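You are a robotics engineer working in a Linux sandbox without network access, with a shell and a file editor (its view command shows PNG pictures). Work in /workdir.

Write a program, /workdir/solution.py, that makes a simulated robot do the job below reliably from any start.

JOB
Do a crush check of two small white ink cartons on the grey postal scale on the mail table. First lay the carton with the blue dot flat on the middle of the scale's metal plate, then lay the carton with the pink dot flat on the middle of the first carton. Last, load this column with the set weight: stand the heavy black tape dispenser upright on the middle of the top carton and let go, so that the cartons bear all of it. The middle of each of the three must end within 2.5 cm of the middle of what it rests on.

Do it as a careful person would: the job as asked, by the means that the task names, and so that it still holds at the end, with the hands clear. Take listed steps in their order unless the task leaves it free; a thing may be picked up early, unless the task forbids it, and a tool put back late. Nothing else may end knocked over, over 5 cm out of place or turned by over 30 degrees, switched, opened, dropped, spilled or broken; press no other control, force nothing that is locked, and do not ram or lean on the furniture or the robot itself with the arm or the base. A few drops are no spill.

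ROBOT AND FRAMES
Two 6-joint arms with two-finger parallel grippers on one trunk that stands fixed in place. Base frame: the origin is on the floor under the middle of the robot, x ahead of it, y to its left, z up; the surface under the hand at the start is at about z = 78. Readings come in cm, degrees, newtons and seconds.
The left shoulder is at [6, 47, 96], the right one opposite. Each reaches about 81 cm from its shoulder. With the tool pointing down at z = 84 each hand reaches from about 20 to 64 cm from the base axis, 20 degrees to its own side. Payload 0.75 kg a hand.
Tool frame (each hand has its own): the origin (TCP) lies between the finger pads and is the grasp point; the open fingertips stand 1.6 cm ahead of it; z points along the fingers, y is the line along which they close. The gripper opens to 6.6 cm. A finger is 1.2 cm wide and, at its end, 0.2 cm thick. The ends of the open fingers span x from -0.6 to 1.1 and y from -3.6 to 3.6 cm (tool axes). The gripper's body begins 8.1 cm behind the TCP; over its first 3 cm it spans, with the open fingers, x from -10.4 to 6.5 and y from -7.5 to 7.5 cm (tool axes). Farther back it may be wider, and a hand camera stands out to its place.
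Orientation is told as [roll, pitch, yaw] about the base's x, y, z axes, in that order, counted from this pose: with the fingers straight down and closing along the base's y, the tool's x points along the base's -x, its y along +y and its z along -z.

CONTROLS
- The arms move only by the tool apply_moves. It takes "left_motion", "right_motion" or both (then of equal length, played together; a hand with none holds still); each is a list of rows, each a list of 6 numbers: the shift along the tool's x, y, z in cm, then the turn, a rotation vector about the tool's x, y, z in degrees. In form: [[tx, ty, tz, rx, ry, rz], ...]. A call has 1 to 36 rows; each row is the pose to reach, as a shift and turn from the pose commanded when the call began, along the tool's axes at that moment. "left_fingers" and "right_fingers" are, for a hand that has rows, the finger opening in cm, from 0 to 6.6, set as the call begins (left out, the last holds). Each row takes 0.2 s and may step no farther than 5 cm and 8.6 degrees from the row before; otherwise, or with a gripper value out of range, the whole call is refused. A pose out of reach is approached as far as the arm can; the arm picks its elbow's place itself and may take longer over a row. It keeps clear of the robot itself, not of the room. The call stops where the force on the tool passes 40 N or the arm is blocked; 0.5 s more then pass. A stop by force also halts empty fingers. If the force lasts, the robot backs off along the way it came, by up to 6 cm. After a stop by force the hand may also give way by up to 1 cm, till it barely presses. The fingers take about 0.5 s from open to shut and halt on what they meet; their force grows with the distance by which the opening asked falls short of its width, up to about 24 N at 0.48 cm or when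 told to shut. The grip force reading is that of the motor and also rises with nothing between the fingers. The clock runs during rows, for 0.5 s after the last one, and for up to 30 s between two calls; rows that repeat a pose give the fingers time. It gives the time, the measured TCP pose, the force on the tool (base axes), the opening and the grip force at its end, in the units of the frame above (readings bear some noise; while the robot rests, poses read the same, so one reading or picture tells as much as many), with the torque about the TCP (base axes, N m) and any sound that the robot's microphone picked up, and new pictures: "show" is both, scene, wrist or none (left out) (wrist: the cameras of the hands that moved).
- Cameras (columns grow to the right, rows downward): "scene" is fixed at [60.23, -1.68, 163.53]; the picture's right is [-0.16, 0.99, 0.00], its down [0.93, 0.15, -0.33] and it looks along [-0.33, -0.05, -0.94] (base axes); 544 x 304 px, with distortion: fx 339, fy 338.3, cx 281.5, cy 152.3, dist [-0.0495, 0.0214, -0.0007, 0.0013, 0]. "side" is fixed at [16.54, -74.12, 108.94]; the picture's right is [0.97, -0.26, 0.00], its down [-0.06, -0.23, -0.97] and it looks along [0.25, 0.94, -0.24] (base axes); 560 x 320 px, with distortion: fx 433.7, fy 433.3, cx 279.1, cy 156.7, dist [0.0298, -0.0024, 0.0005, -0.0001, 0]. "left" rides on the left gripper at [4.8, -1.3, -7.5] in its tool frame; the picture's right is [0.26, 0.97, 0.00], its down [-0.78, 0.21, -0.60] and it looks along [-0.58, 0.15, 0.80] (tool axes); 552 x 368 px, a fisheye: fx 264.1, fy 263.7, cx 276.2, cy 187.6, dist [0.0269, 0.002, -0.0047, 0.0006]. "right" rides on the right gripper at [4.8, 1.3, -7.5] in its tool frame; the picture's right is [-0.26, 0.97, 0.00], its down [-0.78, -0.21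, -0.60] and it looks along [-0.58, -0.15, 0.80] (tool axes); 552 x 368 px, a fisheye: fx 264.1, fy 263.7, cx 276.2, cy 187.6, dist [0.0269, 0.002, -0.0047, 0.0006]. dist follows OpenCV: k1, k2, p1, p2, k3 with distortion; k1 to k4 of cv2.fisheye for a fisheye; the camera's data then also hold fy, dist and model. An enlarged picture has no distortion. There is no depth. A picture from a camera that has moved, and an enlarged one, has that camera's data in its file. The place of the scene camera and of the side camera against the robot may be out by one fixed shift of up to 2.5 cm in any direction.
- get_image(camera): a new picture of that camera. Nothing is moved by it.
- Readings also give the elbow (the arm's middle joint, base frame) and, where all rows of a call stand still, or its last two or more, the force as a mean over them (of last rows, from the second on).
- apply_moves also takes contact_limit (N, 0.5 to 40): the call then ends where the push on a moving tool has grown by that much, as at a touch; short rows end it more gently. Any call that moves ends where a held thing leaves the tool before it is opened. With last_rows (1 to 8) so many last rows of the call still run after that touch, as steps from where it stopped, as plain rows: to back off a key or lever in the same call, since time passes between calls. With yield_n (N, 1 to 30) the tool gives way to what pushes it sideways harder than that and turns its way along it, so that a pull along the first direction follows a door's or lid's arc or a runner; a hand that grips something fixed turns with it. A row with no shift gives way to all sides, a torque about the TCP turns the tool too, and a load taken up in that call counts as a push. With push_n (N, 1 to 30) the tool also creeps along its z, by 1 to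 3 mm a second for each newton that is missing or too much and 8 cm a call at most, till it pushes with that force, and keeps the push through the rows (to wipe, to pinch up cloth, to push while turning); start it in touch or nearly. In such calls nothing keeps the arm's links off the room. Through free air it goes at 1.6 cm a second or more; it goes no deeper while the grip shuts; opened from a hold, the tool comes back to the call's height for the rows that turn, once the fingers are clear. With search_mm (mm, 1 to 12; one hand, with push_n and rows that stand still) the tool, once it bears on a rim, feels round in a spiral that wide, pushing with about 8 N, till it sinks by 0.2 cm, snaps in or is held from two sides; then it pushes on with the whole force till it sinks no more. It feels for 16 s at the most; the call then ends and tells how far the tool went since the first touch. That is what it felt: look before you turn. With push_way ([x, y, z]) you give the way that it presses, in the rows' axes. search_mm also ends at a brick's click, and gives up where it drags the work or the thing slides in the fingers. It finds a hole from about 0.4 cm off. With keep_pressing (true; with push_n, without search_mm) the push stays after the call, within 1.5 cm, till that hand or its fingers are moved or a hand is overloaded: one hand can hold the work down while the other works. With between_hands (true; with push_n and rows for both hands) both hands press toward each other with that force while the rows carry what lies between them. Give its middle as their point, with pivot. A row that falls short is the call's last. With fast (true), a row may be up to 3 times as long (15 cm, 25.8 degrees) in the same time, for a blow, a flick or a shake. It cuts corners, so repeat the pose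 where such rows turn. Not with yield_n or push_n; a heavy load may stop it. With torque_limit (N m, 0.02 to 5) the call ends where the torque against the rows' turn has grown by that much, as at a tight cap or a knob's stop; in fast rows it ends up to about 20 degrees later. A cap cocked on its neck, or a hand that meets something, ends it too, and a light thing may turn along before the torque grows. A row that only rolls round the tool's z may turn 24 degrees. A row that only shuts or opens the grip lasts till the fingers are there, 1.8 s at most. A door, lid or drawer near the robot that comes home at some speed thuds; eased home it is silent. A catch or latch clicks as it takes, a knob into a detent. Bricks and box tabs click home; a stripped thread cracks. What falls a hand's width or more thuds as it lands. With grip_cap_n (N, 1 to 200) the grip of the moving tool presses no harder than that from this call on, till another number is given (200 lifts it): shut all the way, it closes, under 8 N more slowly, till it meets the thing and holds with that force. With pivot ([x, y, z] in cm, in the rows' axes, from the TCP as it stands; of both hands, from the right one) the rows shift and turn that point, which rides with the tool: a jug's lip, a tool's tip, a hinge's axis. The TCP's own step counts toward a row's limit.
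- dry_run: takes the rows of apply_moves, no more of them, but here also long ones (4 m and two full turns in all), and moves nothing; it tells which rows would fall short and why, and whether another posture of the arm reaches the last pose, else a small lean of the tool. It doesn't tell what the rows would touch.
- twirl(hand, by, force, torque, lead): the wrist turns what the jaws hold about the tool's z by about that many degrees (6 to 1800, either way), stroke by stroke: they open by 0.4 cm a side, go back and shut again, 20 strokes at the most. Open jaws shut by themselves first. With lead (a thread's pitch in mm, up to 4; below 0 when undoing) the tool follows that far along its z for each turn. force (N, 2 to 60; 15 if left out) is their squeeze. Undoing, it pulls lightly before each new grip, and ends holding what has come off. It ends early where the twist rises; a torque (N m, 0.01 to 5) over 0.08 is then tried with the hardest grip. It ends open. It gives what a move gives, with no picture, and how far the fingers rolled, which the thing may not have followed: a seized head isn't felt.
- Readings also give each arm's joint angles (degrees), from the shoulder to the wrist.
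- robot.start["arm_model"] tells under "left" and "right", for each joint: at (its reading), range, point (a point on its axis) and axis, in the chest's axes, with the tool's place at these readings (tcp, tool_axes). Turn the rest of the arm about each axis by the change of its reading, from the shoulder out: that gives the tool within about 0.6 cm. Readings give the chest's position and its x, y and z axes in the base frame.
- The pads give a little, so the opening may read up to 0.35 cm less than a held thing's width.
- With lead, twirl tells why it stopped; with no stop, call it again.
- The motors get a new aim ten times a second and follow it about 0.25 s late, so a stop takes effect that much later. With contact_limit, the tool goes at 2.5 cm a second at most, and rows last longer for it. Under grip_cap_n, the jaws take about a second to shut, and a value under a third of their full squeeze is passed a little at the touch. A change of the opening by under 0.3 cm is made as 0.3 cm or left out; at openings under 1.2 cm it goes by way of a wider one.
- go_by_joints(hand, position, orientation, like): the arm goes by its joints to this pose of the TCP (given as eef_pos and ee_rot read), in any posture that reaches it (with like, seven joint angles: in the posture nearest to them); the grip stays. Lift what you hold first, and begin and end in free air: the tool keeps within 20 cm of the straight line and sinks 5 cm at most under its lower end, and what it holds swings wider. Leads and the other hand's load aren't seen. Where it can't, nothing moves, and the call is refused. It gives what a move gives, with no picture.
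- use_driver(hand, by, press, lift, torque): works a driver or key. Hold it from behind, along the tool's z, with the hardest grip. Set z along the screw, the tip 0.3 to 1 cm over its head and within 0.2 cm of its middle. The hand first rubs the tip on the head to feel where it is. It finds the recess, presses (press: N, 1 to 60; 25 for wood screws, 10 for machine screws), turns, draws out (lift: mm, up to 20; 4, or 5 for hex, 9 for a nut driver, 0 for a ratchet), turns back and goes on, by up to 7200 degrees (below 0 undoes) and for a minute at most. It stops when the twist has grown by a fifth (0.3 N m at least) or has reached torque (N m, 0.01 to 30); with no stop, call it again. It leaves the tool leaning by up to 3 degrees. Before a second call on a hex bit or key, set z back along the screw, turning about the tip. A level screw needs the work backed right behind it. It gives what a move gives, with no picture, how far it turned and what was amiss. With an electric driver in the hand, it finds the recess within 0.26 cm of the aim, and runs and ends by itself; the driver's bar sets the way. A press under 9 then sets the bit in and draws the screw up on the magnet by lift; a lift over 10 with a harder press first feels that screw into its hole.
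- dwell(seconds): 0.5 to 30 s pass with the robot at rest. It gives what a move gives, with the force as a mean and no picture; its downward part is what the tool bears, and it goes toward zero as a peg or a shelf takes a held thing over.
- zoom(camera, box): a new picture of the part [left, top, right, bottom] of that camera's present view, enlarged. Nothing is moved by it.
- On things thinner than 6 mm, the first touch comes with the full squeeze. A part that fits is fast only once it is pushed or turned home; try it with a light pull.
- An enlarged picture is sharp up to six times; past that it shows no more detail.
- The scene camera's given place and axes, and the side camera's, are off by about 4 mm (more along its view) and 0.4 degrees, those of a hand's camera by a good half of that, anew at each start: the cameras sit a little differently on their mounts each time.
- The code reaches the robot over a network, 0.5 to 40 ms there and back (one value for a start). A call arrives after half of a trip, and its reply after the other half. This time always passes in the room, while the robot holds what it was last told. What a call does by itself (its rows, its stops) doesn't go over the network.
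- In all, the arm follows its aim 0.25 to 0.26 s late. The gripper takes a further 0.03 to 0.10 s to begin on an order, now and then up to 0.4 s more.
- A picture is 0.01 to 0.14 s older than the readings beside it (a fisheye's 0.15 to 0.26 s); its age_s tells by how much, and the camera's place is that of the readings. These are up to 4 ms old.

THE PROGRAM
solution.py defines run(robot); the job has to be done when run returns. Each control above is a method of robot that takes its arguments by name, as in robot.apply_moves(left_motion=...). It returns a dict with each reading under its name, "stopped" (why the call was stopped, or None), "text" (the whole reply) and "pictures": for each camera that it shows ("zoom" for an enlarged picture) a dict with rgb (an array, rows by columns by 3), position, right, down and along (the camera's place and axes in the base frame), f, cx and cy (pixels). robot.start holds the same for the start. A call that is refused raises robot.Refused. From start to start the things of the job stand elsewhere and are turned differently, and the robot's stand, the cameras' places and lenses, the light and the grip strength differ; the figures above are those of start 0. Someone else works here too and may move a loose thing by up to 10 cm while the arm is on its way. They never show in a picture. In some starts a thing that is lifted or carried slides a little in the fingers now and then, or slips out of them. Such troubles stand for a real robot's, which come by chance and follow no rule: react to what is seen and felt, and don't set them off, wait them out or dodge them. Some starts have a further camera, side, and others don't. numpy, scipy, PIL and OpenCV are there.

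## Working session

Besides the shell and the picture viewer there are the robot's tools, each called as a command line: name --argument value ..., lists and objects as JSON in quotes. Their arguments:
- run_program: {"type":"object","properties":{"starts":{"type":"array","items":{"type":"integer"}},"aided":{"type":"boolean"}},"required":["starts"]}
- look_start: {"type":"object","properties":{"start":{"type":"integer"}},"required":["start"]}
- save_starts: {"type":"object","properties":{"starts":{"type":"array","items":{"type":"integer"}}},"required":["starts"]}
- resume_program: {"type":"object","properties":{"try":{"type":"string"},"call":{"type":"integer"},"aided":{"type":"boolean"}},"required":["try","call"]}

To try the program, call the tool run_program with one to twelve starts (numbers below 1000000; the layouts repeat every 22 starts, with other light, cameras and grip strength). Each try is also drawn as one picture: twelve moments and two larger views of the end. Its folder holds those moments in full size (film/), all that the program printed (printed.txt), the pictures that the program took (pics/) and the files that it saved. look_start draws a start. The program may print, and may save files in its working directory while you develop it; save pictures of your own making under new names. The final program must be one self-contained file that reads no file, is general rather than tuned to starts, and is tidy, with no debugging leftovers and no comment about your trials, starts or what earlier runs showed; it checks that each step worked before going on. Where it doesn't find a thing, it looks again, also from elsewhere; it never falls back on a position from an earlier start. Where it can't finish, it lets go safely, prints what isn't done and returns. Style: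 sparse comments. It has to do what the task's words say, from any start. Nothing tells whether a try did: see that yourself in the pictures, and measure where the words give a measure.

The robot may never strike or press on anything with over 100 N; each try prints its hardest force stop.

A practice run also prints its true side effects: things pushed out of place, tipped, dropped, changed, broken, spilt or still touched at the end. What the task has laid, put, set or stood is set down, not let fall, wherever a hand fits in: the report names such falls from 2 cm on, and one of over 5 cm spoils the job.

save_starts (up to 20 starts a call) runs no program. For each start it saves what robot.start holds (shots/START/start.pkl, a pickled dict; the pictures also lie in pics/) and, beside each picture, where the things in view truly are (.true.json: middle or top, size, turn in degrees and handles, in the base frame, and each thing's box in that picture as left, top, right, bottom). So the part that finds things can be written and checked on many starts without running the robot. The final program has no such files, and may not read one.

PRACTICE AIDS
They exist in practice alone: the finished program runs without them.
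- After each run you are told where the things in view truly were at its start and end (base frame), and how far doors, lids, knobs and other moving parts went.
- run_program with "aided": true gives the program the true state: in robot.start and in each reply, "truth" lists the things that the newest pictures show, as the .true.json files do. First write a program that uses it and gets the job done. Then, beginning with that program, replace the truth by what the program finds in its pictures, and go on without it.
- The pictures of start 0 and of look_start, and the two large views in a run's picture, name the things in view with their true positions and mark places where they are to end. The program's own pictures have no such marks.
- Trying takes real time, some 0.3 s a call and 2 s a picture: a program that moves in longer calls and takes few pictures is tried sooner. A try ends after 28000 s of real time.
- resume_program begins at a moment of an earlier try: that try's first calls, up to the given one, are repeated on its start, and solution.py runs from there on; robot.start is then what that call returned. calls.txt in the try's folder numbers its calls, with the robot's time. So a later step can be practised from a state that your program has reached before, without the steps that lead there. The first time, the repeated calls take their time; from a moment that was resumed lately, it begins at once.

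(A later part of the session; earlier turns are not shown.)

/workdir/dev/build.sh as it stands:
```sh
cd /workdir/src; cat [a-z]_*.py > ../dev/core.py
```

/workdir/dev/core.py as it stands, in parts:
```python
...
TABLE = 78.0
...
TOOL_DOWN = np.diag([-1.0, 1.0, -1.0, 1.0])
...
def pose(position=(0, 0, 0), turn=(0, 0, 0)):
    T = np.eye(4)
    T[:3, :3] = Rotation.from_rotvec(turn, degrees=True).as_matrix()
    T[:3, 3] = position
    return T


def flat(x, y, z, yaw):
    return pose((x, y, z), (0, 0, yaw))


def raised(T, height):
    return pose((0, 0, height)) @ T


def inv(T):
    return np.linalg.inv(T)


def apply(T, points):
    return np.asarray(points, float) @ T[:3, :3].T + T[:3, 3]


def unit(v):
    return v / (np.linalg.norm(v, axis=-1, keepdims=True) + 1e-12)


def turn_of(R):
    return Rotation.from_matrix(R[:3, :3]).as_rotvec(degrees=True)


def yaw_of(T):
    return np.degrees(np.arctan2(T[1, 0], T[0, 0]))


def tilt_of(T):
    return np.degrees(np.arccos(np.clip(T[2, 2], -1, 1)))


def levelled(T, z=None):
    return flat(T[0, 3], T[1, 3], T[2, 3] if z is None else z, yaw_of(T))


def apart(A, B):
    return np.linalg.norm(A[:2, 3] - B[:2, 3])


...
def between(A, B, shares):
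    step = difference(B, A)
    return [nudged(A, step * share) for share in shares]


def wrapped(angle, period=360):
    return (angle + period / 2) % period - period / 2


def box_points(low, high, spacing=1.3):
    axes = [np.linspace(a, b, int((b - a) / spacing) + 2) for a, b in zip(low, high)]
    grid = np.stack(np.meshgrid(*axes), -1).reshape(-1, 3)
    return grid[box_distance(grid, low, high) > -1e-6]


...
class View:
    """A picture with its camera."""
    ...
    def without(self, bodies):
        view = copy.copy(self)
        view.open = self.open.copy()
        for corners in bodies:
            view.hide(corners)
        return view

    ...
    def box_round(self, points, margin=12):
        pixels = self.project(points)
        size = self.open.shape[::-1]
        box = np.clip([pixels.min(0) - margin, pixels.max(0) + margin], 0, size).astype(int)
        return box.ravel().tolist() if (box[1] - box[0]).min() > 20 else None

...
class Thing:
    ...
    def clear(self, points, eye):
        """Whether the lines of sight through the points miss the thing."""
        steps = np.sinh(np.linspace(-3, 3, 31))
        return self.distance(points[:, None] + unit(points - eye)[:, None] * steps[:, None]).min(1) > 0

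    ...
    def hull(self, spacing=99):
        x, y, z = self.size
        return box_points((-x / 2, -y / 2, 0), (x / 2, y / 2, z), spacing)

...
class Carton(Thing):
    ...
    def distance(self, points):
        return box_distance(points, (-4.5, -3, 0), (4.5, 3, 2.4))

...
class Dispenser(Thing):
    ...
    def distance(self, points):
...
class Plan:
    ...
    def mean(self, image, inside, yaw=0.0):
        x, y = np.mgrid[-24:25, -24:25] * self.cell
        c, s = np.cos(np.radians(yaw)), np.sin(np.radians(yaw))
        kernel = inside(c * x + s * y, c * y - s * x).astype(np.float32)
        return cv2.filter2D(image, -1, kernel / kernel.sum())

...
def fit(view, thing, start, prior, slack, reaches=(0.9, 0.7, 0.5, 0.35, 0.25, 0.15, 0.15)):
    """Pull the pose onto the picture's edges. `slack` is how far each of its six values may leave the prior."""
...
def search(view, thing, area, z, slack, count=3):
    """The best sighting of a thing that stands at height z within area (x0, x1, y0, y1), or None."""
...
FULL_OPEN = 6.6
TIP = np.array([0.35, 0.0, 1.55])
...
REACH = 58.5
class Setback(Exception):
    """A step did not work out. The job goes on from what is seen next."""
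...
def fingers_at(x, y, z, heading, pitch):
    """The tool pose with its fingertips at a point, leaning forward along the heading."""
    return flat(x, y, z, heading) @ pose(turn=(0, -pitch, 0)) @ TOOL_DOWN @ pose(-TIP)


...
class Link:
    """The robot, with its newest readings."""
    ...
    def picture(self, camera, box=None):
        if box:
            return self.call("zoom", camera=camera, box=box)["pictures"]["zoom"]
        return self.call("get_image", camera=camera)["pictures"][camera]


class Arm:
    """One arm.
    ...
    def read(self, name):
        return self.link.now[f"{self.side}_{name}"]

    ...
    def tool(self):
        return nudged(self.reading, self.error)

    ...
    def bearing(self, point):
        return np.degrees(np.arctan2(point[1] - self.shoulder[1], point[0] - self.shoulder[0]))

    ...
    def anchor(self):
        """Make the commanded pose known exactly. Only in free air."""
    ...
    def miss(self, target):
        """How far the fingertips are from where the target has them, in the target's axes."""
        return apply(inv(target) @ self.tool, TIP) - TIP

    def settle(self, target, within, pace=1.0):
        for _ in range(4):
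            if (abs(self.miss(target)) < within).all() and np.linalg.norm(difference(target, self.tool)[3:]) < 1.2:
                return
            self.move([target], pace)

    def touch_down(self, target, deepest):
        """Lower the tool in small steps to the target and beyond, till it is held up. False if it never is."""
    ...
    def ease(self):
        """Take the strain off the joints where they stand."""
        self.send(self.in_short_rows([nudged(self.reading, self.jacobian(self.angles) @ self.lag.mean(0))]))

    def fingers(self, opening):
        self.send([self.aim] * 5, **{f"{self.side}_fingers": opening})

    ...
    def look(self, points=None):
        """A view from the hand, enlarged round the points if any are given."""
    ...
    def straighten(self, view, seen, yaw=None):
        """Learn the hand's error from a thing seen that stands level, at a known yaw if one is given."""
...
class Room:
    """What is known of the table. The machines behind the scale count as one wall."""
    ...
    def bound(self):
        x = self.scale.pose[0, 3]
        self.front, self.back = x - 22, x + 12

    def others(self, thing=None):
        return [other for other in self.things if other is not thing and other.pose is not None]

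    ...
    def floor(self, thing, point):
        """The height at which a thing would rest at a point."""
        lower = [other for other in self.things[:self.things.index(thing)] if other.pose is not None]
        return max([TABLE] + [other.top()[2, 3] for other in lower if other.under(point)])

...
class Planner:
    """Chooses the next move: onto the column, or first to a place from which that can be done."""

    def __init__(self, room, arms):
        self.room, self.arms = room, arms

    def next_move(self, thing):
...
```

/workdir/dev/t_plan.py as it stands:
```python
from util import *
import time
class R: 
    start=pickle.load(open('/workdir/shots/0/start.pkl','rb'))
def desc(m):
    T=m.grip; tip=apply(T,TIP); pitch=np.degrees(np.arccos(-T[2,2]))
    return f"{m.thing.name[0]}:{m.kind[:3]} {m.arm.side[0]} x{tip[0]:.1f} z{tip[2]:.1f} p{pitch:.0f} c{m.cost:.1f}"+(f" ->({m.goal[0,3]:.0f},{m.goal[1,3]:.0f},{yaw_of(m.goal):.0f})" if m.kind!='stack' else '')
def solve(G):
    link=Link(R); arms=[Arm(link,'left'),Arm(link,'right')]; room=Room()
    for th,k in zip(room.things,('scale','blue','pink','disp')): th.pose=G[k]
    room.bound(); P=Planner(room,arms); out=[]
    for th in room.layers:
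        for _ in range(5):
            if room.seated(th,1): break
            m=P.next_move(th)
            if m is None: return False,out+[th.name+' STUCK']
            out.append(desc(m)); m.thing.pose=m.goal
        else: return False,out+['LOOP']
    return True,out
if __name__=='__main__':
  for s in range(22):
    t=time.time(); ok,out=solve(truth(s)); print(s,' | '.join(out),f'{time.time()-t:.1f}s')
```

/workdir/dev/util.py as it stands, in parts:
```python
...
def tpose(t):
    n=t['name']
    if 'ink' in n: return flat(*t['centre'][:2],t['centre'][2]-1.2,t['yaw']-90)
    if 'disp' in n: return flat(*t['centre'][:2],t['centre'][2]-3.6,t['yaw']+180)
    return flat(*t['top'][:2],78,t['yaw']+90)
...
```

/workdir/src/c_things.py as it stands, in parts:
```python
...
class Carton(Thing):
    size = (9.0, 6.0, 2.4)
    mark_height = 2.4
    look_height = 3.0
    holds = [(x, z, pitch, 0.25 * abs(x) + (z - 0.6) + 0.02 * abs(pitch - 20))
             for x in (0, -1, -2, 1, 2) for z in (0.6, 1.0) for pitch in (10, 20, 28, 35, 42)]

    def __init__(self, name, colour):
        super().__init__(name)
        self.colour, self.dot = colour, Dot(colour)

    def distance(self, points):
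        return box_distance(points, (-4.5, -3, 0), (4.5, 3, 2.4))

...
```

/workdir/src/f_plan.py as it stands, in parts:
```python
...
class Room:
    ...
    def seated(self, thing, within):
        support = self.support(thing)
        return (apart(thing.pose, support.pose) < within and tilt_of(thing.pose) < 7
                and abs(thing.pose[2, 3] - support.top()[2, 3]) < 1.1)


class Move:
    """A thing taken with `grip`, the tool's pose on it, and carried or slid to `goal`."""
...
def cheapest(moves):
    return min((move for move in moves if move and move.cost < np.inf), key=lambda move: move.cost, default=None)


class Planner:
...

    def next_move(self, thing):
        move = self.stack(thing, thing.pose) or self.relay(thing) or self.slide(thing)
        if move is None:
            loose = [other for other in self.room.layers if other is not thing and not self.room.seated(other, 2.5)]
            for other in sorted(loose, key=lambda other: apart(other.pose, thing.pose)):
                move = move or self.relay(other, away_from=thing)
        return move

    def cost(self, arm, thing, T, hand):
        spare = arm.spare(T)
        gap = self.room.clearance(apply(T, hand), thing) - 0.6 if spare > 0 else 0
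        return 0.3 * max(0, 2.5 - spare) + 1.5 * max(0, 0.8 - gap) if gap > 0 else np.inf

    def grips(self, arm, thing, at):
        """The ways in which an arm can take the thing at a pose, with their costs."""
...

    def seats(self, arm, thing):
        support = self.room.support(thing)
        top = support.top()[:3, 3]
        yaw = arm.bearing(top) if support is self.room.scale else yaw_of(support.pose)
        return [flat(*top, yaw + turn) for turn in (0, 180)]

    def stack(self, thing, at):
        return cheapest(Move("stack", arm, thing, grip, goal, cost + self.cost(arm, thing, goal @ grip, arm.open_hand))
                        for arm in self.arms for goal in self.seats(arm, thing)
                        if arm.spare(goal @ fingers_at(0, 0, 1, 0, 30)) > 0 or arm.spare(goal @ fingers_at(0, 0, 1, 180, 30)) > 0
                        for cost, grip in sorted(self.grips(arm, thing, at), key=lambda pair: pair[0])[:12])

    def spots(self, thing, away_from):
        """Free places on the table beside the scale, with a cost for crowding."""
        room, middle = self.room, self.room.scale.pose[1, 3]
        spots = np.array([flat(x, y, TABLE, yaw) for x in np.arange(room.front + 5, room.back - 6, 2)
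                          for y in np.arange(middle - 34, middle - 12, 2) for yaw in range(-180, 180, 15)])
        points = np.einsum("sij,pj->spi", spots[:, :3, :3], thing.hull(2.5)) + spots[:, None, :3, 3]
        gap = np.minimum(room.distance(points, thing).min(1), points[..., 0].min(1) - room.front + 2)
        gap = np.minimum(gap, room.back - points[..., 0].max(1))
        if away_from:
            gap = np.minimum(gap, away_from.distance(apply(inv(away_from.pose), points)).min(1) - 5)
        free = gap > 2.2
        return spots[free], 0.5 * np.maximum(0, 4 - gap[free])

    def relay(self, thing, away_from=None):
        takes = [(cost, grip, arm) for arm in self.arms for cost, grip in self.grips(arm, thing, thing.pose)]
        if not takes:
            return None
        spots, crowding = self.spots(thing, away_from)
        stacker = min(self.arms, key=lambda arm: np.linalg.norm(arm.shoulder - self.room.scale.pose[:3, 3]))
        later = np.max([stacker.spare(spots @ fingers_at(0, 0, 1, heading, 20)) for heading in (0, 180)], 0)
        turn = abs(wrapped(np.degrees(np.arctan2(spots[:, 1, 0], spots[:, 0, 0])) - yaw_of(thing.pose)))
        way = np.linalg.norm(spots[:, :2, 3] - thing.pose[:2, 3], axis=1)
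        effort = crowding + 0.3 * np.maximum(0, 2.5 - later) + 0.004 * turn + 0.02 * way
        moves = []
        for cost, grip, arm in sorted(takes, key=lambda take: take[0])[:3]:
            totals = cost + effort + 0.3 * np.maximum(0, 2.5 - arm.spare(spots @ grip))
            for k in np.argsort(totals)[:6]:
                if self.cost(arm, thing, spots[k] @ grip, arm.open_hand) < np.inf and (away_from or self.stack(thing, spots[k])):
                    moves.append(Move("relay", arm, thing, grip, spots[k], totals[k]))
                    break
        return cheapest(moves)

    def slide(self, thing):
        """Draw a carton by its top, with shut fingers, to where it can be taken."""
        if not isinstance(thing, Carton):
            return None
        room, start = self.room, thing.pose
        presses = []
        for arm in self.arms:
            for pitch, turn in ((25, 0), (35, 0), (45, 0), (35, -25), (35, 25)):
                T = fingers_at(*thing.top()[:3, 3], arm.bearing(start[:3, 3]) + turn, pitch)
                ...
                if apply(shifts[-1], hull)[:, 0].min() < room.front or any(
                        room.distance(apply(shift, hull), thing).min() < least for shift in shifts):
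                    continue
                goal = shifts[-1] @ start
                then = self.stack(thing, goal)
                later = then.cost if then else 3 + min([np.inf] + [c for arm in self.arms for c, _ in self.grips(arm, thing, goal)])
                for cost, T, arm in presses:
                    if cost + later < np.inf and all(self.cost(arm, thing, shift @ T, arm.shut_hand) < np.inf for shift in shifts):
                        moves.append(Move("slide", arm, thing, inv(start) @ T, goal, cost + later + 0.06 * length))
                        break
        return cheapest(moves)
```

```bash
cd /workdir/src; python - <<'E'
s=open('f_plan.py').read()
a=s.index('    def next_move'); b=s.index('    def cost(')
s=s[:a]+'''    def next_move(self, thing):
        move = self.stack(thing, thing.pose)
        if move is None or move.cost > 2.5:
            move = cheapest([move, self.relay(thing)])
        if move is None or move.cost > 4:
            move = cheapest([move, self.slide(thing)])
        loose = [other for other in self.room.layers if other is not thing and not self.room.seated(other, 2.5)]
        for other in sorted(loose, key=lambda other: apart(other.pose, thing.pose)):
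            move = move or self.relay(other, away_from=thing)
        return move

'''+s[b:]
a=s.index('    def seats('); b=s.index('    def spots(')
s=s[:a]+'''    def stack(self, thing, at):
        arm, support = self.stacker(), self.room.support(thing)
        top = support.top()[:3, 3]
        yaw = arm.bearing(top) if support is self.room.scale else yaw_of(support.pose)
        return cheapest(Move("stack", arm, thing, grip, goal, cost + self.cost(arm, thing, goal @ grip, arm.body))
                        for cost, grip in self.grips(arm, thing, at) for goal in (flat(*top, yaw), flat(*top, yaw + 180)))

    def stacker(self):
        return min(self.arms, key=lambda arm: np.linalg.norm(arm.shoulder - self.room.scale.pose[:3, 3]))

'''+s[b:]
a=s.index('        stacker = min('); b=s.index('    def slide(')
s=s[:a]+'''        later = np.max([self.stacker().spare(spots @ fingers_at(0, 0, 1, heading, 25)) for heading in (0, 180)], 0)
        turn = abs(wrapped(np.degrees(np.arctan2(spots[:, 1, 0], spots[:, 0, 0])) - yaw_of(thing.pose)))
        way = np.linalg.norm(spots[:, :2, 3] - thing.pose[:2, 3], axis=1)
        effort = 1.2 + crowding + 0.005 * turn + 0.02 * way
        moves = []
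        for cost, grip, arm in sorted(takes, key=lambda take: take[0])[:3]:
            spare = arm.spare(spots @ grip)
            for k in np.argsort(effort + 0.3 * np.maximum(0, 3 - later) + 0.3 * np.maximum(0, 3 - spare))[:5]:
                then = self.stack(thing, spots[k])
                total = cost + effort[k] + self.cost(arm, thing, spots[k] @ grip, arm.open_hand)
                moves.append(Move("relay", arm, thing, grip, spots[k], total + (then.cost if then else 5 if away_from else np.inf)))
        return cheapest(moves)

'''+s[b:]
s=s.replace("cost + later + 0.06 * length","1.2 + cost + later + 0.06 * length")
open('f_plan.py','w').write(s)
s=open('c_things.py').read()
s=s.replace('''    holds = [(x, z, pitch, 0.25 * abs(x) + (z - 0.6) + 0.02 * abs(pitch - 20))
             for x in (0, -1, -2, 1, 2) for z in (0.6, 1.0) for pitch in (10, 20, 28, 35, 42)]''','''    holds = [(x, z, pitch, 0.25 * abs(x) + (z - 0.6) + ((pitch - 18) / 20) ** 2)
             for x in (0, -1, -2, 1, 2) for z in (0.6, 1.0) for pitch in (10, 20, 28, 35)]''')
open('c_things.py','w').write(s)
E
cd ../dev; sh build.sh; python t_plan.py
```

```text
0 b:rel r x0.0 z0.6 p10 c4.2 ->(36,-16,105) | b:sta l x2.0 z0.6 p35 c1.2 | p:sta l x0.0 z0.6 p20 c0.0 | t:rel r x0.4 z1.5 p12 c2.4 ->(40,-6,-15) | t:sta l x0.4 z1.5 p28 c0.6 1.5s
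1 b:rel r x0.0 z0.6 p20 c1.8 ->(36,-7,90) | b:sta l x0.0 z0.6 p20 c0.0 | p:sta l x-2.0 z0.6 p28 c1.0 | t:rel r x0.4 z1.5 p12 c1.9 ->(40,-1,0) | t:sta l x0.4 z1.5 p20 c0.2 1.3s
2 b:sta l x0.0 z0.6 p28 c0.8 | p:sli r x0.0 z2.4 p45 c3.0 ->(47,-2,0) | p:sta l x0.0 z0.6 p28 c0.8 | t:rel r x0.4 z1.5 p12 c1.8 ->(40,-1,0) | t:sta l x0.4 z1.5 p20 c0.2 1.4s
3 b:sta l x0.0 z0.6 p20 c0.0 | p:sli r x0.0 z2.4 p45 c2.8 ->(48,-1,0) | p:sta l x0.0 z0.6 p28 c0.7 | t:rel r x0.4 z1.5 p12 c2.2 ->(39,-5,90) | t:sta l x0.4 z1.5 p20 c0.2 1.2s
4 b:sta l x0.0 z0.6 p20 c0.0 | p:sta l x-1.0 z0.6 p28 c1.1 | t:rel r x0.4 z1.5 p28 c2.1 ->(40,0,0) | t:sta l x0.4 z1.5 p12 c0.0 0.7s
5 b:sta l x-2.0 z0.6 p20 c0.5 | p:rel r x0.0 z0.6 p28 c3.3 ->(36,-6,-15) | p:sta l x0.0 z0.6 p20 c0.1 | t:rel r x0.4 z1.5 p12 c2.2 ->(40,-6,-15) | t:sta l x0.4 z1.5 p28 c0.6 1.3s
6 b:rel r x-2.0 z0.6 p20 c4.1 ->(36,-12,-15) | b:sta l x-1.0 z0.6 p35 c1.7 | p:sta l x-2.0 z1.0 p20 c2.4 | t:rel r x0.4 z1.5 p12 c2.2 ->(40,-6,-15) | t:sta l x0.4 z1.5 p28 c0.6 1.1s
7 b:sta l x-2.0 z0.6 p28 c1.9 | p:sta l x0.0 z0.6 p28 c1.0 | t:rel r x0.4 z1.5 p12 c1.7 ->(40,-1,0) | t:sta l x0.4 z1.5 p20 c0.2 0.7s
8 b:rel r x0.0 z0.6 p20 c1.6 ->(36,-6,-15) | b:sta l x0.0 z0.6 p20 c0.1 | p:rel r x-1.0 z0.6 p20 c3.3 ->(36,-6,-15) | p:sta l x0.0 z0.6 p20 c0.1 | t:rel r x0.4 z1.5 p12 c2.2 ->(40,-6,-15) | t:sta l x0.4 z1.5 p28 c0.6 1.8s
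9 b:sta l x-2.0 z1.0 p28 c2.3 | p:rel r x-2.0 z0.6 p20 c2.9 ->(40,1,0) | p:sta l x0.0 z0.6 p20 c0.2 | t:rel r x0.4 z1.5 p12 c1.6 ->(40,-1,0) | t:sta l x0.4 z1.5 p20 c0.2 1.3s
10 b:sta l x0.0 z0.6 p28 c0.3 | p:sli r x0.0 z2.4 p45 c2.6 ->(47,-0,0) | p:sta l x0.0 z0.6 p28 c0.5 | t:rel r x0.4 z1.5 p20 c2.0 ->(40,-1,0) | t:sta l x0.4 z1.5 p20 c0.2 1.3s
11 b:rel r x0.0 z0.6 p20 c1.5 ->(36,-3,0) | b:sta l x0.0 z0.6 p20 c0.0 | p:sli r x-0.0 z2.4 p35 c2.3 ->(41,1,0) | p:sta l x0.0 z0.6 p20 c0.2 | t:rel r x0.4 z1.5 p12 c1.9 ->(40,-1,0) | t:sta l x0.4 z1.5 p20 c0.2 2.3s
12 b:sta l x0.0 z0.6 p20 c0.0 | p:sta l x-1.0 z1.0 p10 c2.7 | t:rel r x0.4 z1.5 p12 c1.7 ->(40,-1,0) | t:sta l x0.4 z1.5 p20 c0.2 1.4s
13 b:sta l x0.0 z0.6 p20 c0.0 | p:sli r x0.0 z2.4 p45 c3.3 ->(54,5,0) | p:sta l x0.0 z0.6 p28 c0.8 | t:rel r x0.4 z1.5 p20 c1.7 ->(40,0,0) | t:sta l x0.4 z1.5 p12 c0.0 1.4s
14 b:sta l x-2.0 z1.0 p28 c2.7 | p:sli r x0.0 z2.4 p45 c4.1 ->(52,-1,0) | p:sta l x-2.0 z0.6 p35 c1.9 | t:rel r x0.4 z1.5 p12 c1.7 ->(40,-1,0) | t:sta l x0.4 z1.5 p20 c0.2 1.8s
15 b:rel r x-1.0 z0.6 p28 c2.1 ->(36,-6,-15) | b:sta l x0.0 z0.6 p20 c0.1 | p:rel r x0.0 z0.6 p20 c1.7 ->(36,-6,-15) | p:sta l x0.0 z0.6 p20 c0.1 | t:rel r x0.4 z1.5 p12 c2.3 ->(40,-6,-15) | t:sta l x0.4 z1.5 p28 c0.6 1.8s
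16 b:rel r x0.0 z0.6 p20 c1.6 ->(36,-6,-15) | b:sta l x0.0 z0.6 p20 c0.1 | p:rel r x-1.0 z0.6 p28 c2.4 ->(36,-6,-15) | p:sta l x0.0 z0.6 p20 c0.1 | t:rel r x0.4 z1.5 p12 c2.5 ->(40,-6,-15) | t:sta l x0.4 z1.5 p28 c0.6 1.8s
17 b:rel r x0.0 z0.6 p20 c1.6 ->(36,-6,-15) | b:sta l x0.0 z0.6 p20 c0.1 | p:rel r x-2.0 z0.6 p28 c2.7 ->(36,-6,-15) | p:sta l x0.0 z0.6 p20 c0.1 | t:rel r x0.4 z1.5 p12 c2.4 ->(40,-6,-15) | t:sta l x0.4 z1.5 p28 c0.6 1.8s
18 b:sta l x0.0 z0.6 p20 c0.0 | p:rel r x-1.0 z0.6 p28 c2.2 ->(40,-1,0) | p:sta l x0.0 z0.6 p20 c0.0 | t:rel r x0.4 z1.5 p12 c1.8 ->(40,-1,0) | t:sta l x0.4 z1.5 p20 c0.2 1.4s
19 b:rel r x0.0 z0.6 p20 c1.6 ->(36,-6,-15) | b:sta l x0.0 z0.6 p20 c0.1 | p:rel r x0.0 z0.6 p28 c2.4 ->(36,-6,-15) | p:sta l x0.0 z0.6 p20 c0.1 | t:rel r x0.4 z1.5 p12 c2.4 ->(40,-6,-15) | t:sta l x0.4 z1.5 p28 c0.6 1.9s
20 b:sta l x0.0 z0.6 p28 c0.7 | p:rel r x0.0 z0.6 p20 c2.5 ->(36,-6,-15) | p:sta l x0.0 z0.6 p20 c0.1 | t:rel r x0.4 z1.5 p12 c2.2 ->(40,-6,-15) | t:sta l x0.4 z1.5 p28 c0.6 1.2s
21 b:sta l x0.0 z0.6 p20 c0.0 | p:sli r x0.0 z2.4 p35 c3.8 ->(49,0,0) | p:sta l x0.0 z0.6 p28 c1.2 | t:rel r x0.4 z1.5 p12 c1.6 ->(40,-1,0) | t:sta l x0.4 z1.5 p20 c0.2 1.2s
```

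```bash
cd /workdir/src; python - <<'E'
s=open('f_plan.py').read()
s=s.replace('''    def __init__(self, room, arms):
        self.room, self.arms = room, arms
''','''    def __init__(self, room, arms, stacker):
        self.room, self.arms, self.stacker = room, arms, stacker
''')
s=s.replace("move = self.stack(thing, thing.pose)\n        if move is None or move.cost > 2.5","move = self.stack(thing, thing.pose) if self.stacker in self.arms else None\n        if move is None or move.cost > 2.5")
a=s.index('    def stacker('); b=s.index('    def spots(')
s=s[:a]+s[b:]
s=s.replace("self.stacker()","self.stacker")
open('f_plan.py','w').write(s)
E
cat > g_job.py <<'E'
# ---------------------------------------------------------------- the job

WORK_AREA = (24, 70, -48, 38)
SURE = 0.6


def round_about(T, size):
    x, y = T[:2, 3]
    return x - size, x + size, y - size, y + size


def turned_like(thing, T, like):
    """A carton looks the same from both ends."""
    return T @ flat(0, 0, 0, 180) if isinstance(thing, Carton) and T[:3, 0] @ like[:3, 0] < 0 else T


class Job:
    def __init__(self, robot):
        self.link, self.room = Link(robot), Room()
        self.arms = [Arm(self.link, side) for side in ("left", "right")]
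        self.scene, self.scene_shift = View(robot.start["pictures"]["scene"]), np.eye(4)
        self.stacker = None

    # -- getting about

    def drawn_in(self, arm, T, points):
        """The pose, moved as far as needed into reach and off the machines."""
        T = pose((min(0, self.room.back - 1.5 - apply(T, points)[:, 0].max()), 0, 0)) @ T
        for _ in range(3):
            stretch = arm.stretch(T)
            T = pose(unit(stretch * (1, 1, 0)) * min(0, REACH - np.linalg.norm(stretch))) @ T
        return T

    def travel(self, arm, target):
        """Rise, cross at the lowest clear level and come down to the target."""
        points = arm.open_hand if arm.load is None else np.vstack([arm.open_hand, apply(arm.held, arm.load.hull(2))])
        here, target = arm.tool, self.drawn_in(arm, target, points)
        for level in np.arange(max(here[2, 3], target[2, 3]), 112, 0.7):
            start, end = (self.drawn_in(arm, raised(T, level - T[2, 3]), points) for T in (here, target))
            swept = np.vstack([apply(T, points) for T in between(start, end, np.linspace(0, 1, 3 + int(apart(start, end) / 2)))])
            if min(self.room.distance(swept, arm.load).min(), swept[:, 2].min() - TABLE) > 2.4:
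                break
        arm.move([start, end, target], 2.0 if arm.load else 3.5)
        if arm.load and not arm.grips():
            raise Setback(f"the {arm.load.name} has left the fingers")

    def park(self, arms):
        for arm in arms:
            rest = fingers_at(25, 45 * np.sign(arm.shoulder[1]), 103, 0, 0)
            if apart(arm.tool, rest) > 5:
                arm.anchor()
                high = self.drawn_in(arm, raised(arm.tool, max(0, 101 - arm.tool[2, 3])), arm.open_hand)
                arm.move([high, rest], 3.5)

    def work_with(self, arm):
        self.park([other for other in self.arms if other is not arm])
        arm.anchor()

    # -- looking

    def spot(self, view, thing, area, slack):
        """A sure sighting of the thing within the area, on the table or on another thing."""
        places = [(area, TABLE)] + [(round_about(other.pose, other.size[0] / 2 + 3), other.top()[2, 3])
                                    for other in self.room.others(thing) if not isinstance(other, Dispenser)]
        if thing.pose is not None:
            places.sort(key=lambda place: abs(place[1] - thing.pose[2, 3]) + apart(thing.pose, flat(np.mean(place[0][:2]), np.mean(place[0][2:]), 0, 0)) / 50)
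        best = None
        for place, z in places[:1] if thing is self.room.scale else places:
            seen = search(view, thing, place, z, slack)
            if seen and seen.shown > 0.5 and seen.quality > (best.quality if best else SURE):
                best = seen
                if best.quality > 0.85:
                    break
        return best

    def overviews(self):
        """Sets of views of the table: first from the scene camera, then from the hands."""
        x0, x1, y0, y1 = WORK_AREA
        self.park(self.arms)
        views = []
        for y in np.linspace(y0, y1 - 42, 3):
            box = self.scene.box_round(apply(inv(self.scene_shift), box_points((x0, y, TABLE), (x1, y + 42, TABLE + 6), 99)), 0)
            if box:
                views.append(View(self.link.picture("scene", box)))
                views[-1].move(self.scene_shift)
        yield views, (5, 5, 0.7, 0.7, 0.7, 20)
        left, right = self.arms
        for arm, x, y, heading in ((left, 32, 0, -10), (right, 32, -20, 0), (right, 42, -8, 20), (left, 40, 16, -20),
                                   (right, 44, -28, 10), (left, 22, 6, -25), (right, 22, -16, 20)):
            self.work_with(arm)
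            self.travel(arm, fingers_at(x, y, 99, heading, 0))
            yield [arm.look()], (5, 5, 1.5, 3, 3, 20)

    def survey(self, things):
        missing = list(things)
        for views, slack in self.overviews():
            for thing in list(missing):
                sightings = [seen for view in views if (seen := self.spot(view, thing, WORK_AREA, slack))]
                if sightings:
                    T = max(sightings, key=lambda seen: seen.quality * seen.shown).pose
                    thing.pose = levelled(T, self.room.floor(thing, T[:3, 3]))
                    missing.remove(thing)
            missing = [thing for thing in missing if thing.pose is None or not self.room.above(thing)]
            if not missing:
                return
        raise Setback("not found: " + ", ".join(thing.name for thing in missing))

    def find_plate(self):
        """Measure the scale from close by, which also tells the scene camera's true place."""
        room, arm = self.room, self.stacker
        self.work_with(arm)
        self.travel(arm, room.scale.pose @ fingers_at(-13, 0, 17, 0, 0))
        view = arm.look()
        seen = self.spot(view, room.scale, round_about(room.scale.pose @ pose((-12, 0, 0)), 14), (5, 5, 1.5, 3, 3, 20))
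        if seen is None:
            room.scale.pose = None
            raise Setback("the scale is not where it seemed to be")
        measured = arm.straighten(view, seen.pose, yaw_of(room.scale.pose))
        if apart(measured, room.scale.pose) < 4.5:
            self.scene_shift = pose((measured - room.scale.pose)[:3, 3] * (1, 1, 0)) @ self.scene_shift
            for thing in room.layers:
                thing.pose = self.scene_shift @ thing.pose
        room.scale.pose = levelled(measured)
        room.bound()

    def accept(self, arm, view, thing, seen):
        T = turned_like(thing, seen.pose, thing.pose)
        T = arm.straighten(view, T, yaw_of(thing.pose) if apart(T, thing.pose) < 2.5 and abs(wrapped(yaw_of(T) - yaw_of(thing.pose))) < 9 else None)
        thing.pose = T if tilt_of(T) > 7 else levelled(T)

    def inspect(self, arm, thing):
        """Find the thing from the hand above it, and its neighbours in the same picture."""
        room, view = self.room, arm.look()
        seen = self.spot(view, thing, round_about(thing.pose, 14), (5, 5, 1.5, 3, 3, 20))
        if seen is None:
            raise Setback(f"the {thing.name} is not where it was")
        self.accept(arm, view, thing, seen)
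        for other in room.others(thing):
            if apart(other.pose, thing.pose) < 24 and (other is room.scale or not room.above(other)):
                self.refresh(view, other)

    def refresh(self, view, thing):
        room = self.room
        if thing is room.scale:
            view = view.without(apply(other.pose, other.hull()) for other in room.others(thing))
        seen = fit(view, thing, thing.pose, thing.pose, (1, 1, 0.3, 0.7, 0.7, 2))
        if seen.shown > 0.4 and (seen.rim > 0.8 if thing is room.scale else seen.quality > SURE):
            thing.pose = levelled(seen.pose)
        elif thing is not room.scale:
            seen = search(view, thing, round_about(thing.pose, 12), thing.pose[2, 3], (5, 5, 0.5, 1, 1, 20))
            if seen and seen.shown > 0.6 and seen.quality > 0.75:
                thing.pose = levelled(seen.pose)

    def measure_load(self, arm, view):
        """Where the held thing now sits in the fingers."""
        expected = arm.tool @ arm.held
        best = None
        for slid, turned in ((0, 0), (0.8, 0), (0, 12), (0, -12), (0, 25), (0, -25)):
            start = arm.tool @ pose((0, 0, slid), (0, turned, 0)) @ arm.held
            seen = fit(view, arm.load, start, start, (1, 1, 1, 6, 6, 2))
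            if best is None or seen.quality > best.quality + 0.1:
                best = seen
            if best.quality > 0.85:
                break
        if best.quality > 0.4:
            arm.held = inv(arm.tool) @ best.pose

    # -- handling

    def plan(self, thing, arm=None):
        """The next move for a thing, by the arm that is already there unless the other does it much better."""
        move = Planner(self.room, self.arms, self.stacker).next_move(thing)
        if move is None:
            raise Setback(f"no way to take the {thing.name}")
        if arm not in (None, move.arm):
            own = Planner(self.room, [arm], self.stacker).next_move(thing)
            if own and own.cost < move.cost + 2.5:
                return own
        return move

    def approach(self, thing):
        """Bring a hand over the thing, and settle the move by what is seen from there."""
        move = self.plan(thing)
        for _ in range(4):
            arm, subject = move.arm, move.thing
            self.work_with(arm)
            self.travel(arm, raised(subject.pose @ move.grip, subject.look_height + 5))
            self.inspect(arm, subject)
            move = self.plan(thing, arm)
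            if move.arm is arm and move.thing is subject and apart(subject.pose @ move.grip, arm.tool) < 5:
                return move
        raise Setback(f"no steady view of the {thing.name}")

    def line_up(self, move):
        """Look closely from just above the hold. Gives the tool's pose there."""
        arm, thing = move.arm, move.thing
        above = raised(thing.pose @ move.grip, thing.look_height)
        arm.move([raised(above, 1.5), above], 1.5)
        arm.settle(above, (0.4, 0.2, 0.4))
        view = arm.look(apply(thing.pose, thing.hull()))
        seen = fit(view, thing, thing.pose, thing.pose, (2, 2, 1, 2, 2, 4))
        if seen.quality < 0.45 or apart(seen.pose, thing.pose) > 1.2:
            raise Setback(f"the {thing.name} has shifted")
        self.accept(arm, view, thing, seen)
        return thing.pose @ move.grip

    def take(self, move):
        arm, thing, target = move.arm, move.thing, self.line_up(move)
        heights = np.linspace(thing.look_height, 0, int(thing.look_height) + 1)
        for height, lower in zip(heights, heights[1:]):
            arm.settle(raised(target, height), (0.4, 0.12, 0.4), 0.6)
            arm.move([raised(target, lower)], 0.6)
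            if arm.tool[2, 3] - target[2, 3] - lower > 0.6:
                raise Setback(f"the fingers are held up beside the {thing.name}")
        arm.settle(target, (0.4, 0.2, 0.2), 0.6)
        held = inv(arm.tool) @ thing.pose
        arm.fingers(0)
        if not arm.grips():
            raise Setback(f"the fingers missed the {thing.name}")
        arm.load, arm.held = thing, held
        arm.move([raised(arm.tool, 1.5)], 0.7)

    def set_down(self, arm, goal):
        thing, room = arm.load, self.room
        self.travel(arm, raised(goal @ inv(arm.held), 3))
        view = arm.look()
        self.measure_load(arm, view)
        if goal[2, 3] > TABLE + 2:
            hidden = [apply(arm.tool @ arm.held, thing.hull())] + [apply(t.pose, t.hull()) for t in room.others(thing)[1:]]
            seen = fit(view.without(hidden), room.scale, room.scale.pose, room.scale.pose, (1, 1, 0.5, 2, 2, 2))
            if seen.rim > 0.8 and seen.shown > 0.2:
                arm.straighten(view, seen.pose, yaw_of(room.scale.pose))
        target = goal @ inv(arm.held)
        arm.move([raised(target, 2), raised(target, 1.2)], 0.7)
        arm.settle(raised(target, 1.2), (0.3, 0.3, 0.4), 0.6)
        if not arm.touch_down(target, 1.6):
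            raise Setback(f"nothing bears the {thing.name}")
        self.let_go(arm)
        self.travel(arm, raised(target, thing.look_height + 5))
        self.inspect(arm, thing)

    def let_go(self, arm):
        thing, rests = arm.load, levelled(arm.tool @ arm.held)
        arm.ease()
        arm.fingers(FULL_OPEN)
        thing.pose, arm.load = rests, None
        arm.move([raised(arm.tool, thing.look_height)], 0.7)

    def slide(self, move):
        arm, thing, target = move.arm, move.thing, self.line_up(move)
        arm.fingers(0)
        arm.move([raised(target, 1.0)], 0.7)
        if not arm.touch_down(target, 1.2):
            raise Setback(f"the fingertips did not meet the {thing.name}")
        pressing = raised(target, arm.tool[2, 3] - target[2, 3] - 0.5)
        shift = pose((move.goal - thing.pose)[:3, 3] * (1, 1, 0))
        arm.move([shift @ pressing], 0.7, learn=False)
        thing.pose = shift @ thing.pose
        arm.move([raised(arm.tool, 3)], 1)
        arm.fingers(FULL_OPEN)

    # -- the whole

    def next_thing(self):
        for thing in self.room.layers:
            if not self.room.seated(thing, 1.7):
                return thing
        return None

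    def advance(self):
        """Do one step. True when the column stands."""
        room = self.room
        if room.scale.pose is None:
            self.survey(room.things)
            self.stacker = min(self.arms, key=lambda arm: np.linalg.norm(arm.shoulder - room.scale.pose[:3, 3]))
            room.bound()
            self.find_plate()
        thing = self.next_thing()
        if thing is None:
            self.park(self.arms)
            return True
        move = self.approach(thing)
        print(f"{move.kind}: {move.thing.name}, {move.arm.side} hand")
        if move.kind == "slide":
            self.slide(move)
        else:
            self.take(move)
            self.set_down(move.arm, move.goal)
        return False

    def recover(self):
        for arm in self.arms:
            if arm.load and arm.grips():
                raise SystemError("holding")
            arm.load = None
            if arm.read("opening") < FULL_OPEN - 0.1:
                arm.fingers(FULL_OPEN)
            if arm.tool[2, 3] < 99:
                arm.move([self.drawn_in(arm, raised(arm.tool, 6), arm.open_hand)], 1.5)
        if self.room.scale.pose is not None:
            self.survey(self.room.layers[::-1])

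    def run(self):
        trouble = False
        for _ in range(16):
            try:
                if trouble:
                    self.recover()
                trouble = False
                if self.advance():
                    print("done")
                    return
            except Setback as setback:
                print(setback)
                trouble = True


def run(robot):
    Job(robot).run()
E
cd ../dev; sh build.sh
cat > wrap.py <<'E'
"""dev wrapper: logs what the core does, next to the truth where there is any"""
import sys,time,pickle,traceback,builtins
import numpy as np, core
from core import *
from util import tpose
np.set_printoptions(precision=2,suppress=True,linewidth=200)
TN={'blue carton':'cyan ink box','pink carton':'magenta ink box','tape dispenser':'tape dispenser','scale':'postal scale pan'}
LOG=[None]; ST={'n':0,'truth':{}, 'depth':0,'t':0}
def log(*a): print(*a,file=LOG[0],flush=True)
def ps(T): return 'None' if T is None else f"({T[0,3]:.1f},{T[1,3]:.1f},{T[2,3]:.1f} y{yaw_of(T):.0f} t{tilt_of(T):.1f})"
def tr(name):
    t=ST['truth'].get(TN.get(name))
    if not t: return ''
    T=tpose(t); return f" TRUE({T[0,3]:.1f},{T[1,3]:.1f},{T[2,3]:.1f} y{yaw_of(T):.0f} t{t.get('tilt',0)})@{t['_n']}"
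def hook(owner,name,after=None,before=None):
    f=getattr(owner,name)
    def g(*a,**k):
        if before: before(*a,**k)
        r=f(*a,**k)
        if after: after(r,*a,**k)
        return r
    setattr(owner,name,g)
def called(r,link,name,**k):
    ST['n']+=1; ST['t']=link.now['time']
    for t in r.get('truth',[]) or []: t['_n']=ST['n']; ST['truth'][t['name']]=t
    side='left' if 'left_motion' in k or k.get('hand')=='left' or k.get('camera')=='left' else 'right'
    if name in('zoom','get_image'): log(f"  #{ST['n']} {name} {k}"); return
    n=link.now
    log(f"  #{ST['n']} {n['time']:.1f}s {side[0]} {len(k.get(side+'_motion',[]))}r {np.array(n[side+'_eef_pos'])} F{np.array(n[side+'_ft_force'])} o{n[side+'_opening']:.2f}",r['stopped'] or '', *[l for l in r['text'].split('\n') if 'sound' in l.lower() or 'hear' in l.lower() or 'as far' in l])
def searching(*a,**k): ST['depth']+=1
def searched(r,view,thing,area,z,*a,**k):
    ST['depth']-=1
    log(f"    search {thing.name} z{z:.1f}:",'None' if r is None else f"{ps(r.pose)} m{r.mark:.2f} r{r.rim:.2f} s{r.shown:.2f}",tr(thing.name))
def fitted(r,view,thing,*a,**k):
    if ST['depth']==0 and hasattr(thing,'name'): log(f"    fit {thing.name}: {ps(r.pose)} m{r.mark:.2f} r{r.rim:.2f} s{r.shown:.2f}",tr(thing.name))
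def planned(m,job,*a):
    T=m.grip; tip=apply(T,TIP)
    log(f"plan {m.kind} {m.thing.name} {m.arm.side} x{tip[0]:.1f} z{tip[2]:.1f} p{np.degrees(np.arccos(-T[2,2])):.0f} h{yaw_of(T@TOOL_DOWN):.0f} c{m.cost:.1f} from {ps(m.thing.pose)} to {ps(m.goal)}")
VIEWS=[]
def looked(v,arm,*a):
    VIEWS.append(dict(n=ST['n'],side=arm.side,tool=arm.tool,axes=v.axes,position=v.position,opening=arm.read('opening'),load=arm.load and arm.load.name,held=arm.held,truth=dict(ST['truth']),poses={t.name:t.pose for t in JOB[0].room.things}))
JOB=[None]
def install():
    hook(Link,'call',called); hook(core,'search',searched,searching); hook(core,'fit',fitted); hook(Job,'plan',planned); hook(Arm,'look',looked)
    hook(Job,'__init__',lambda r,job,*a: JOB.__setitem__(0,job))
    hook(Arm,'straighten',lambda r,arm,*a: log('    error',arm.side,arm.error[3:],'->',ps(r),'mount',arm.mount[:3,3],f'{arm.mount_quality:.2f}'))
    hook(Job,'measure_load',lambda r,job,arm,*a: log('    held after',arm.held[:3,3],turn_of(arm.held@inv(ST['held']))),lambda job,arm,*a: (ST.__setitem__('held',arm.held),log('    held before',arm.held[:3,3])))
    hook(Arm,'touch_down',lambda r,arm,target,*a: log('    touch',r,f'{arm.tool[2,3]-target[2,3]:.2f}','miss',arm.miss(target),'lag',arm.lag.round(1).tolist()))
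    hook(Arm,'fingers',None,lambda arm,o,**k: log('  fingers',o))
    for n in ('survey','find_plate','approach','line_up','take','set_down','slide','recover'):
        hook(Job,n,None,lambda *a,n=n,**k: log(n.upper()))
    core.print=lambda *a: (log('PRINT',*a),builtins.print(*a))
def run(robot):
    LOG[0]=open('log.txt','w'); ST.update(n=0,truth={},depth=0); VIEWS.clear()
    if not getattr(core,'_hooked',0): install(); core._hooked=1
    for t in robot.start.get('truth',[]) or []: t['_n']=0; ST['truth'][t['name']]=t
    t0=time.time()
    try: core.run(robot)
    except Exception: traceback.print_exc(limit=-3); log(traceback.format_exc())
    pickle.dump(VIEWS,open('views.pkl','wb'))
    log(f"real {time.time()-t0:.0f}s"); LOG[0].close()
E
cat > ../solution.py <<'E'
import sys
sys.path.insert(0,'/workdir/dev')
from wrap import run
E
sed -i 's/Planner(room,arms)/Planner(room,arms,arms[0])/' t_plan.py; python -c "import wrap; wrap.install()"
```

```text
(no output)
```

run_program --starts '[1]' --aided true

```text
start 1: the program ran to its end; ended at 373 s after 172 calls; force stops 1, the hardest at 40 N; side effects: desk tape is still touched; picture: runs/008_start1/film.png
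truly, at the start (base frame, cm): cyan ink box middle [39.9, -10.4, 79.2], turned 90.0 degrees; postal scale pan top [51.0, 17.0, 82.4], turned -90.0 degrees; magenta ink box middle [47.9, 0.1, 79.2], turned 90.0 degrees; tape dispenser middle [37.1, -21.3, 81.6], turned -180.0 degrees; postal scale unit switch middle [38.8, 10.0, 81.5], turned to -7.0 degrees (shut -7.0, open 7.0); disc duplicator check button middle [64.7, -17.3, 95.5], slid to -0.0 (shut 0.0, open 0.2); postal scale tare button middle [38.8, 22.2, 81.3], slid to -0.0 (shut 0.0, open 0.2); disc duplicator copy button middle [64.7, -14.0, 95.5], slid to -0.0 (shut 0.0, open 0.2); blunt pencil middle [52.0, -30.2, 78.4], turned -93.0 degrees; postal scale power button middle [38.8, 24.8, 81.3], slid to -0.0 (shut 0.0, open 0.2); blunt pencil middle [55.0, -30.2, 78.4], turned -84.0 degrees; scale pan middle [51.0, 17.0, 82.1], slid to 0.05 (shut -0.1, open 0.7); postal scale middle [48.0, 17.0, 79.5], turned -90.0 degrees; disc duplicator power switch middle [69.0, -17.0, 98.5], turned to -7.0 degrees (shut -7.0, open 7.0); duplicator master tray middle [70.7, -11.0, 87.3], slid to 0.0 (shut 0.0, open 14.5); duplicator copy tray middle [70.7, -11.0, 80.5], slid to 0.0 (shut 0.0, open 14.5)
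truly, at the end (base frame, cm): cyan ink box middle [50.8, 16.3, 83.5], turned -123.0 degrees; postal scale pan top [51.0, 17.0, 82.3], turned -90.0 degrees; magenta ink box middle [50.9, 16.3, 85.9], turned 57.0 degrees; tape dispenser middle [40.3, -1.5, 81.6], turned -179.0 degrees; postal scale unit switch middle [38.8, 10.0, 81.5], turned to -7.0 degrees (shut -7.0, open 7.0); postal scale middle [48.0, 17.0, 79.5], turned -90.0 degrees; scale pan middle [51.0, 17.0, 82.0], slid to 0.07 (shut -0.1, open 0.7); postal scale tare button middle [38.8, 22.2, 81.3], slid to -0.0 (shut 0.0, open 0.2); postal scale power button middle [38.8, 24.8, 81.3], slid to -0.0 (shut 0.0, open 0.2); disc duplicator copy button middle [64.7, -14.0, 95.5], slid to -0.0 (shut 0.0, open 0.2); disc duplicator check button middle [64.7, -17.3, 95.5], slid to -0.0 (shut 0.0, open 0.2); blunt pencil middle [52.0, -30.2, 78.4], turned -93.0 degrees; duplicator copy tray middle [70.7, -11.0, 80.5], slid to 0.0 (shut 0.0, open 14.5); duplicator master tray middle [70.7, -11.0, 87.3], slid to 0.0 (shut 0.0, open 14.5); blunt pencil middle [55.0, -30.2, 78.4], turned -84.0 degrees; disc duplicator power switch middle [69.0, -17.0, 98.5], turned to -7.0 degrees (shut -7.0, open 7.0)
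truly, parts that move: postal scale unit switch turns from -7 (shut) to 7 (open) degrees: -7 at the start, -7 to -7 on the way, -7 at the end; disc duplicator check button slides from 0 (shut) to 2 (open) mm: -0 at the start, -0 to -0 on the way, -0 at the end; postal scale tare button slides from 0 (shut) to 2 (open) mm: -0 at the start, -0 to -0 on the way, -0 at the end; disc duplicator copy button slides from 0 (shut) to 2 (open) mm: -0 at the start, -0 to -0 on the way, -0 at the end; postal scale power button slides from 0 (shut) to 2 (open) mm: -0 at the start, -0 to -0 on the way, -0 at the end; scale pan slides from -1 (shut) to 7 (open) mm: 0.5 at the start, 0.5 to 2.6 on the way, 0.7 at the end; disc duplicator power switch turns from -7 (shut) to 7 (open) degrees: -7 at the start, -7 to -7 on the way, -7 at the end; duplicator master tray slides from 0 (shut) to 145 (open) mm: 0 at the start, 0 to 0 on the way, 0 at the end
the scale is not where it seemed to be
the scale is not where it seemed to be
the scale is not where it seemed to be
the scale is not where it seemed to be
relay: blue carton, right hand
stack: blue carton, left hand
stack: pink carton, left hand
relay: tape dispenser, right hand
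the right arm stopped: stopped in row 5 (right hand): the force on the tool passed its limit at 40 N (the readings are from after the stop); the commanded pose is now the measured one
Traceback (most recent call last):
  File "/workdir/dev/core.py", line 1288, in run
    self.recover()
    ~~~~~~~~~~~~^^
  File "/workdir/dev/wrap.py", line 19, in g
    r=f(*a,**k)
  File "/workdir/dev/core.py", line 1274, in recover
    raise SystemError("holding")
SystemError: holding
```

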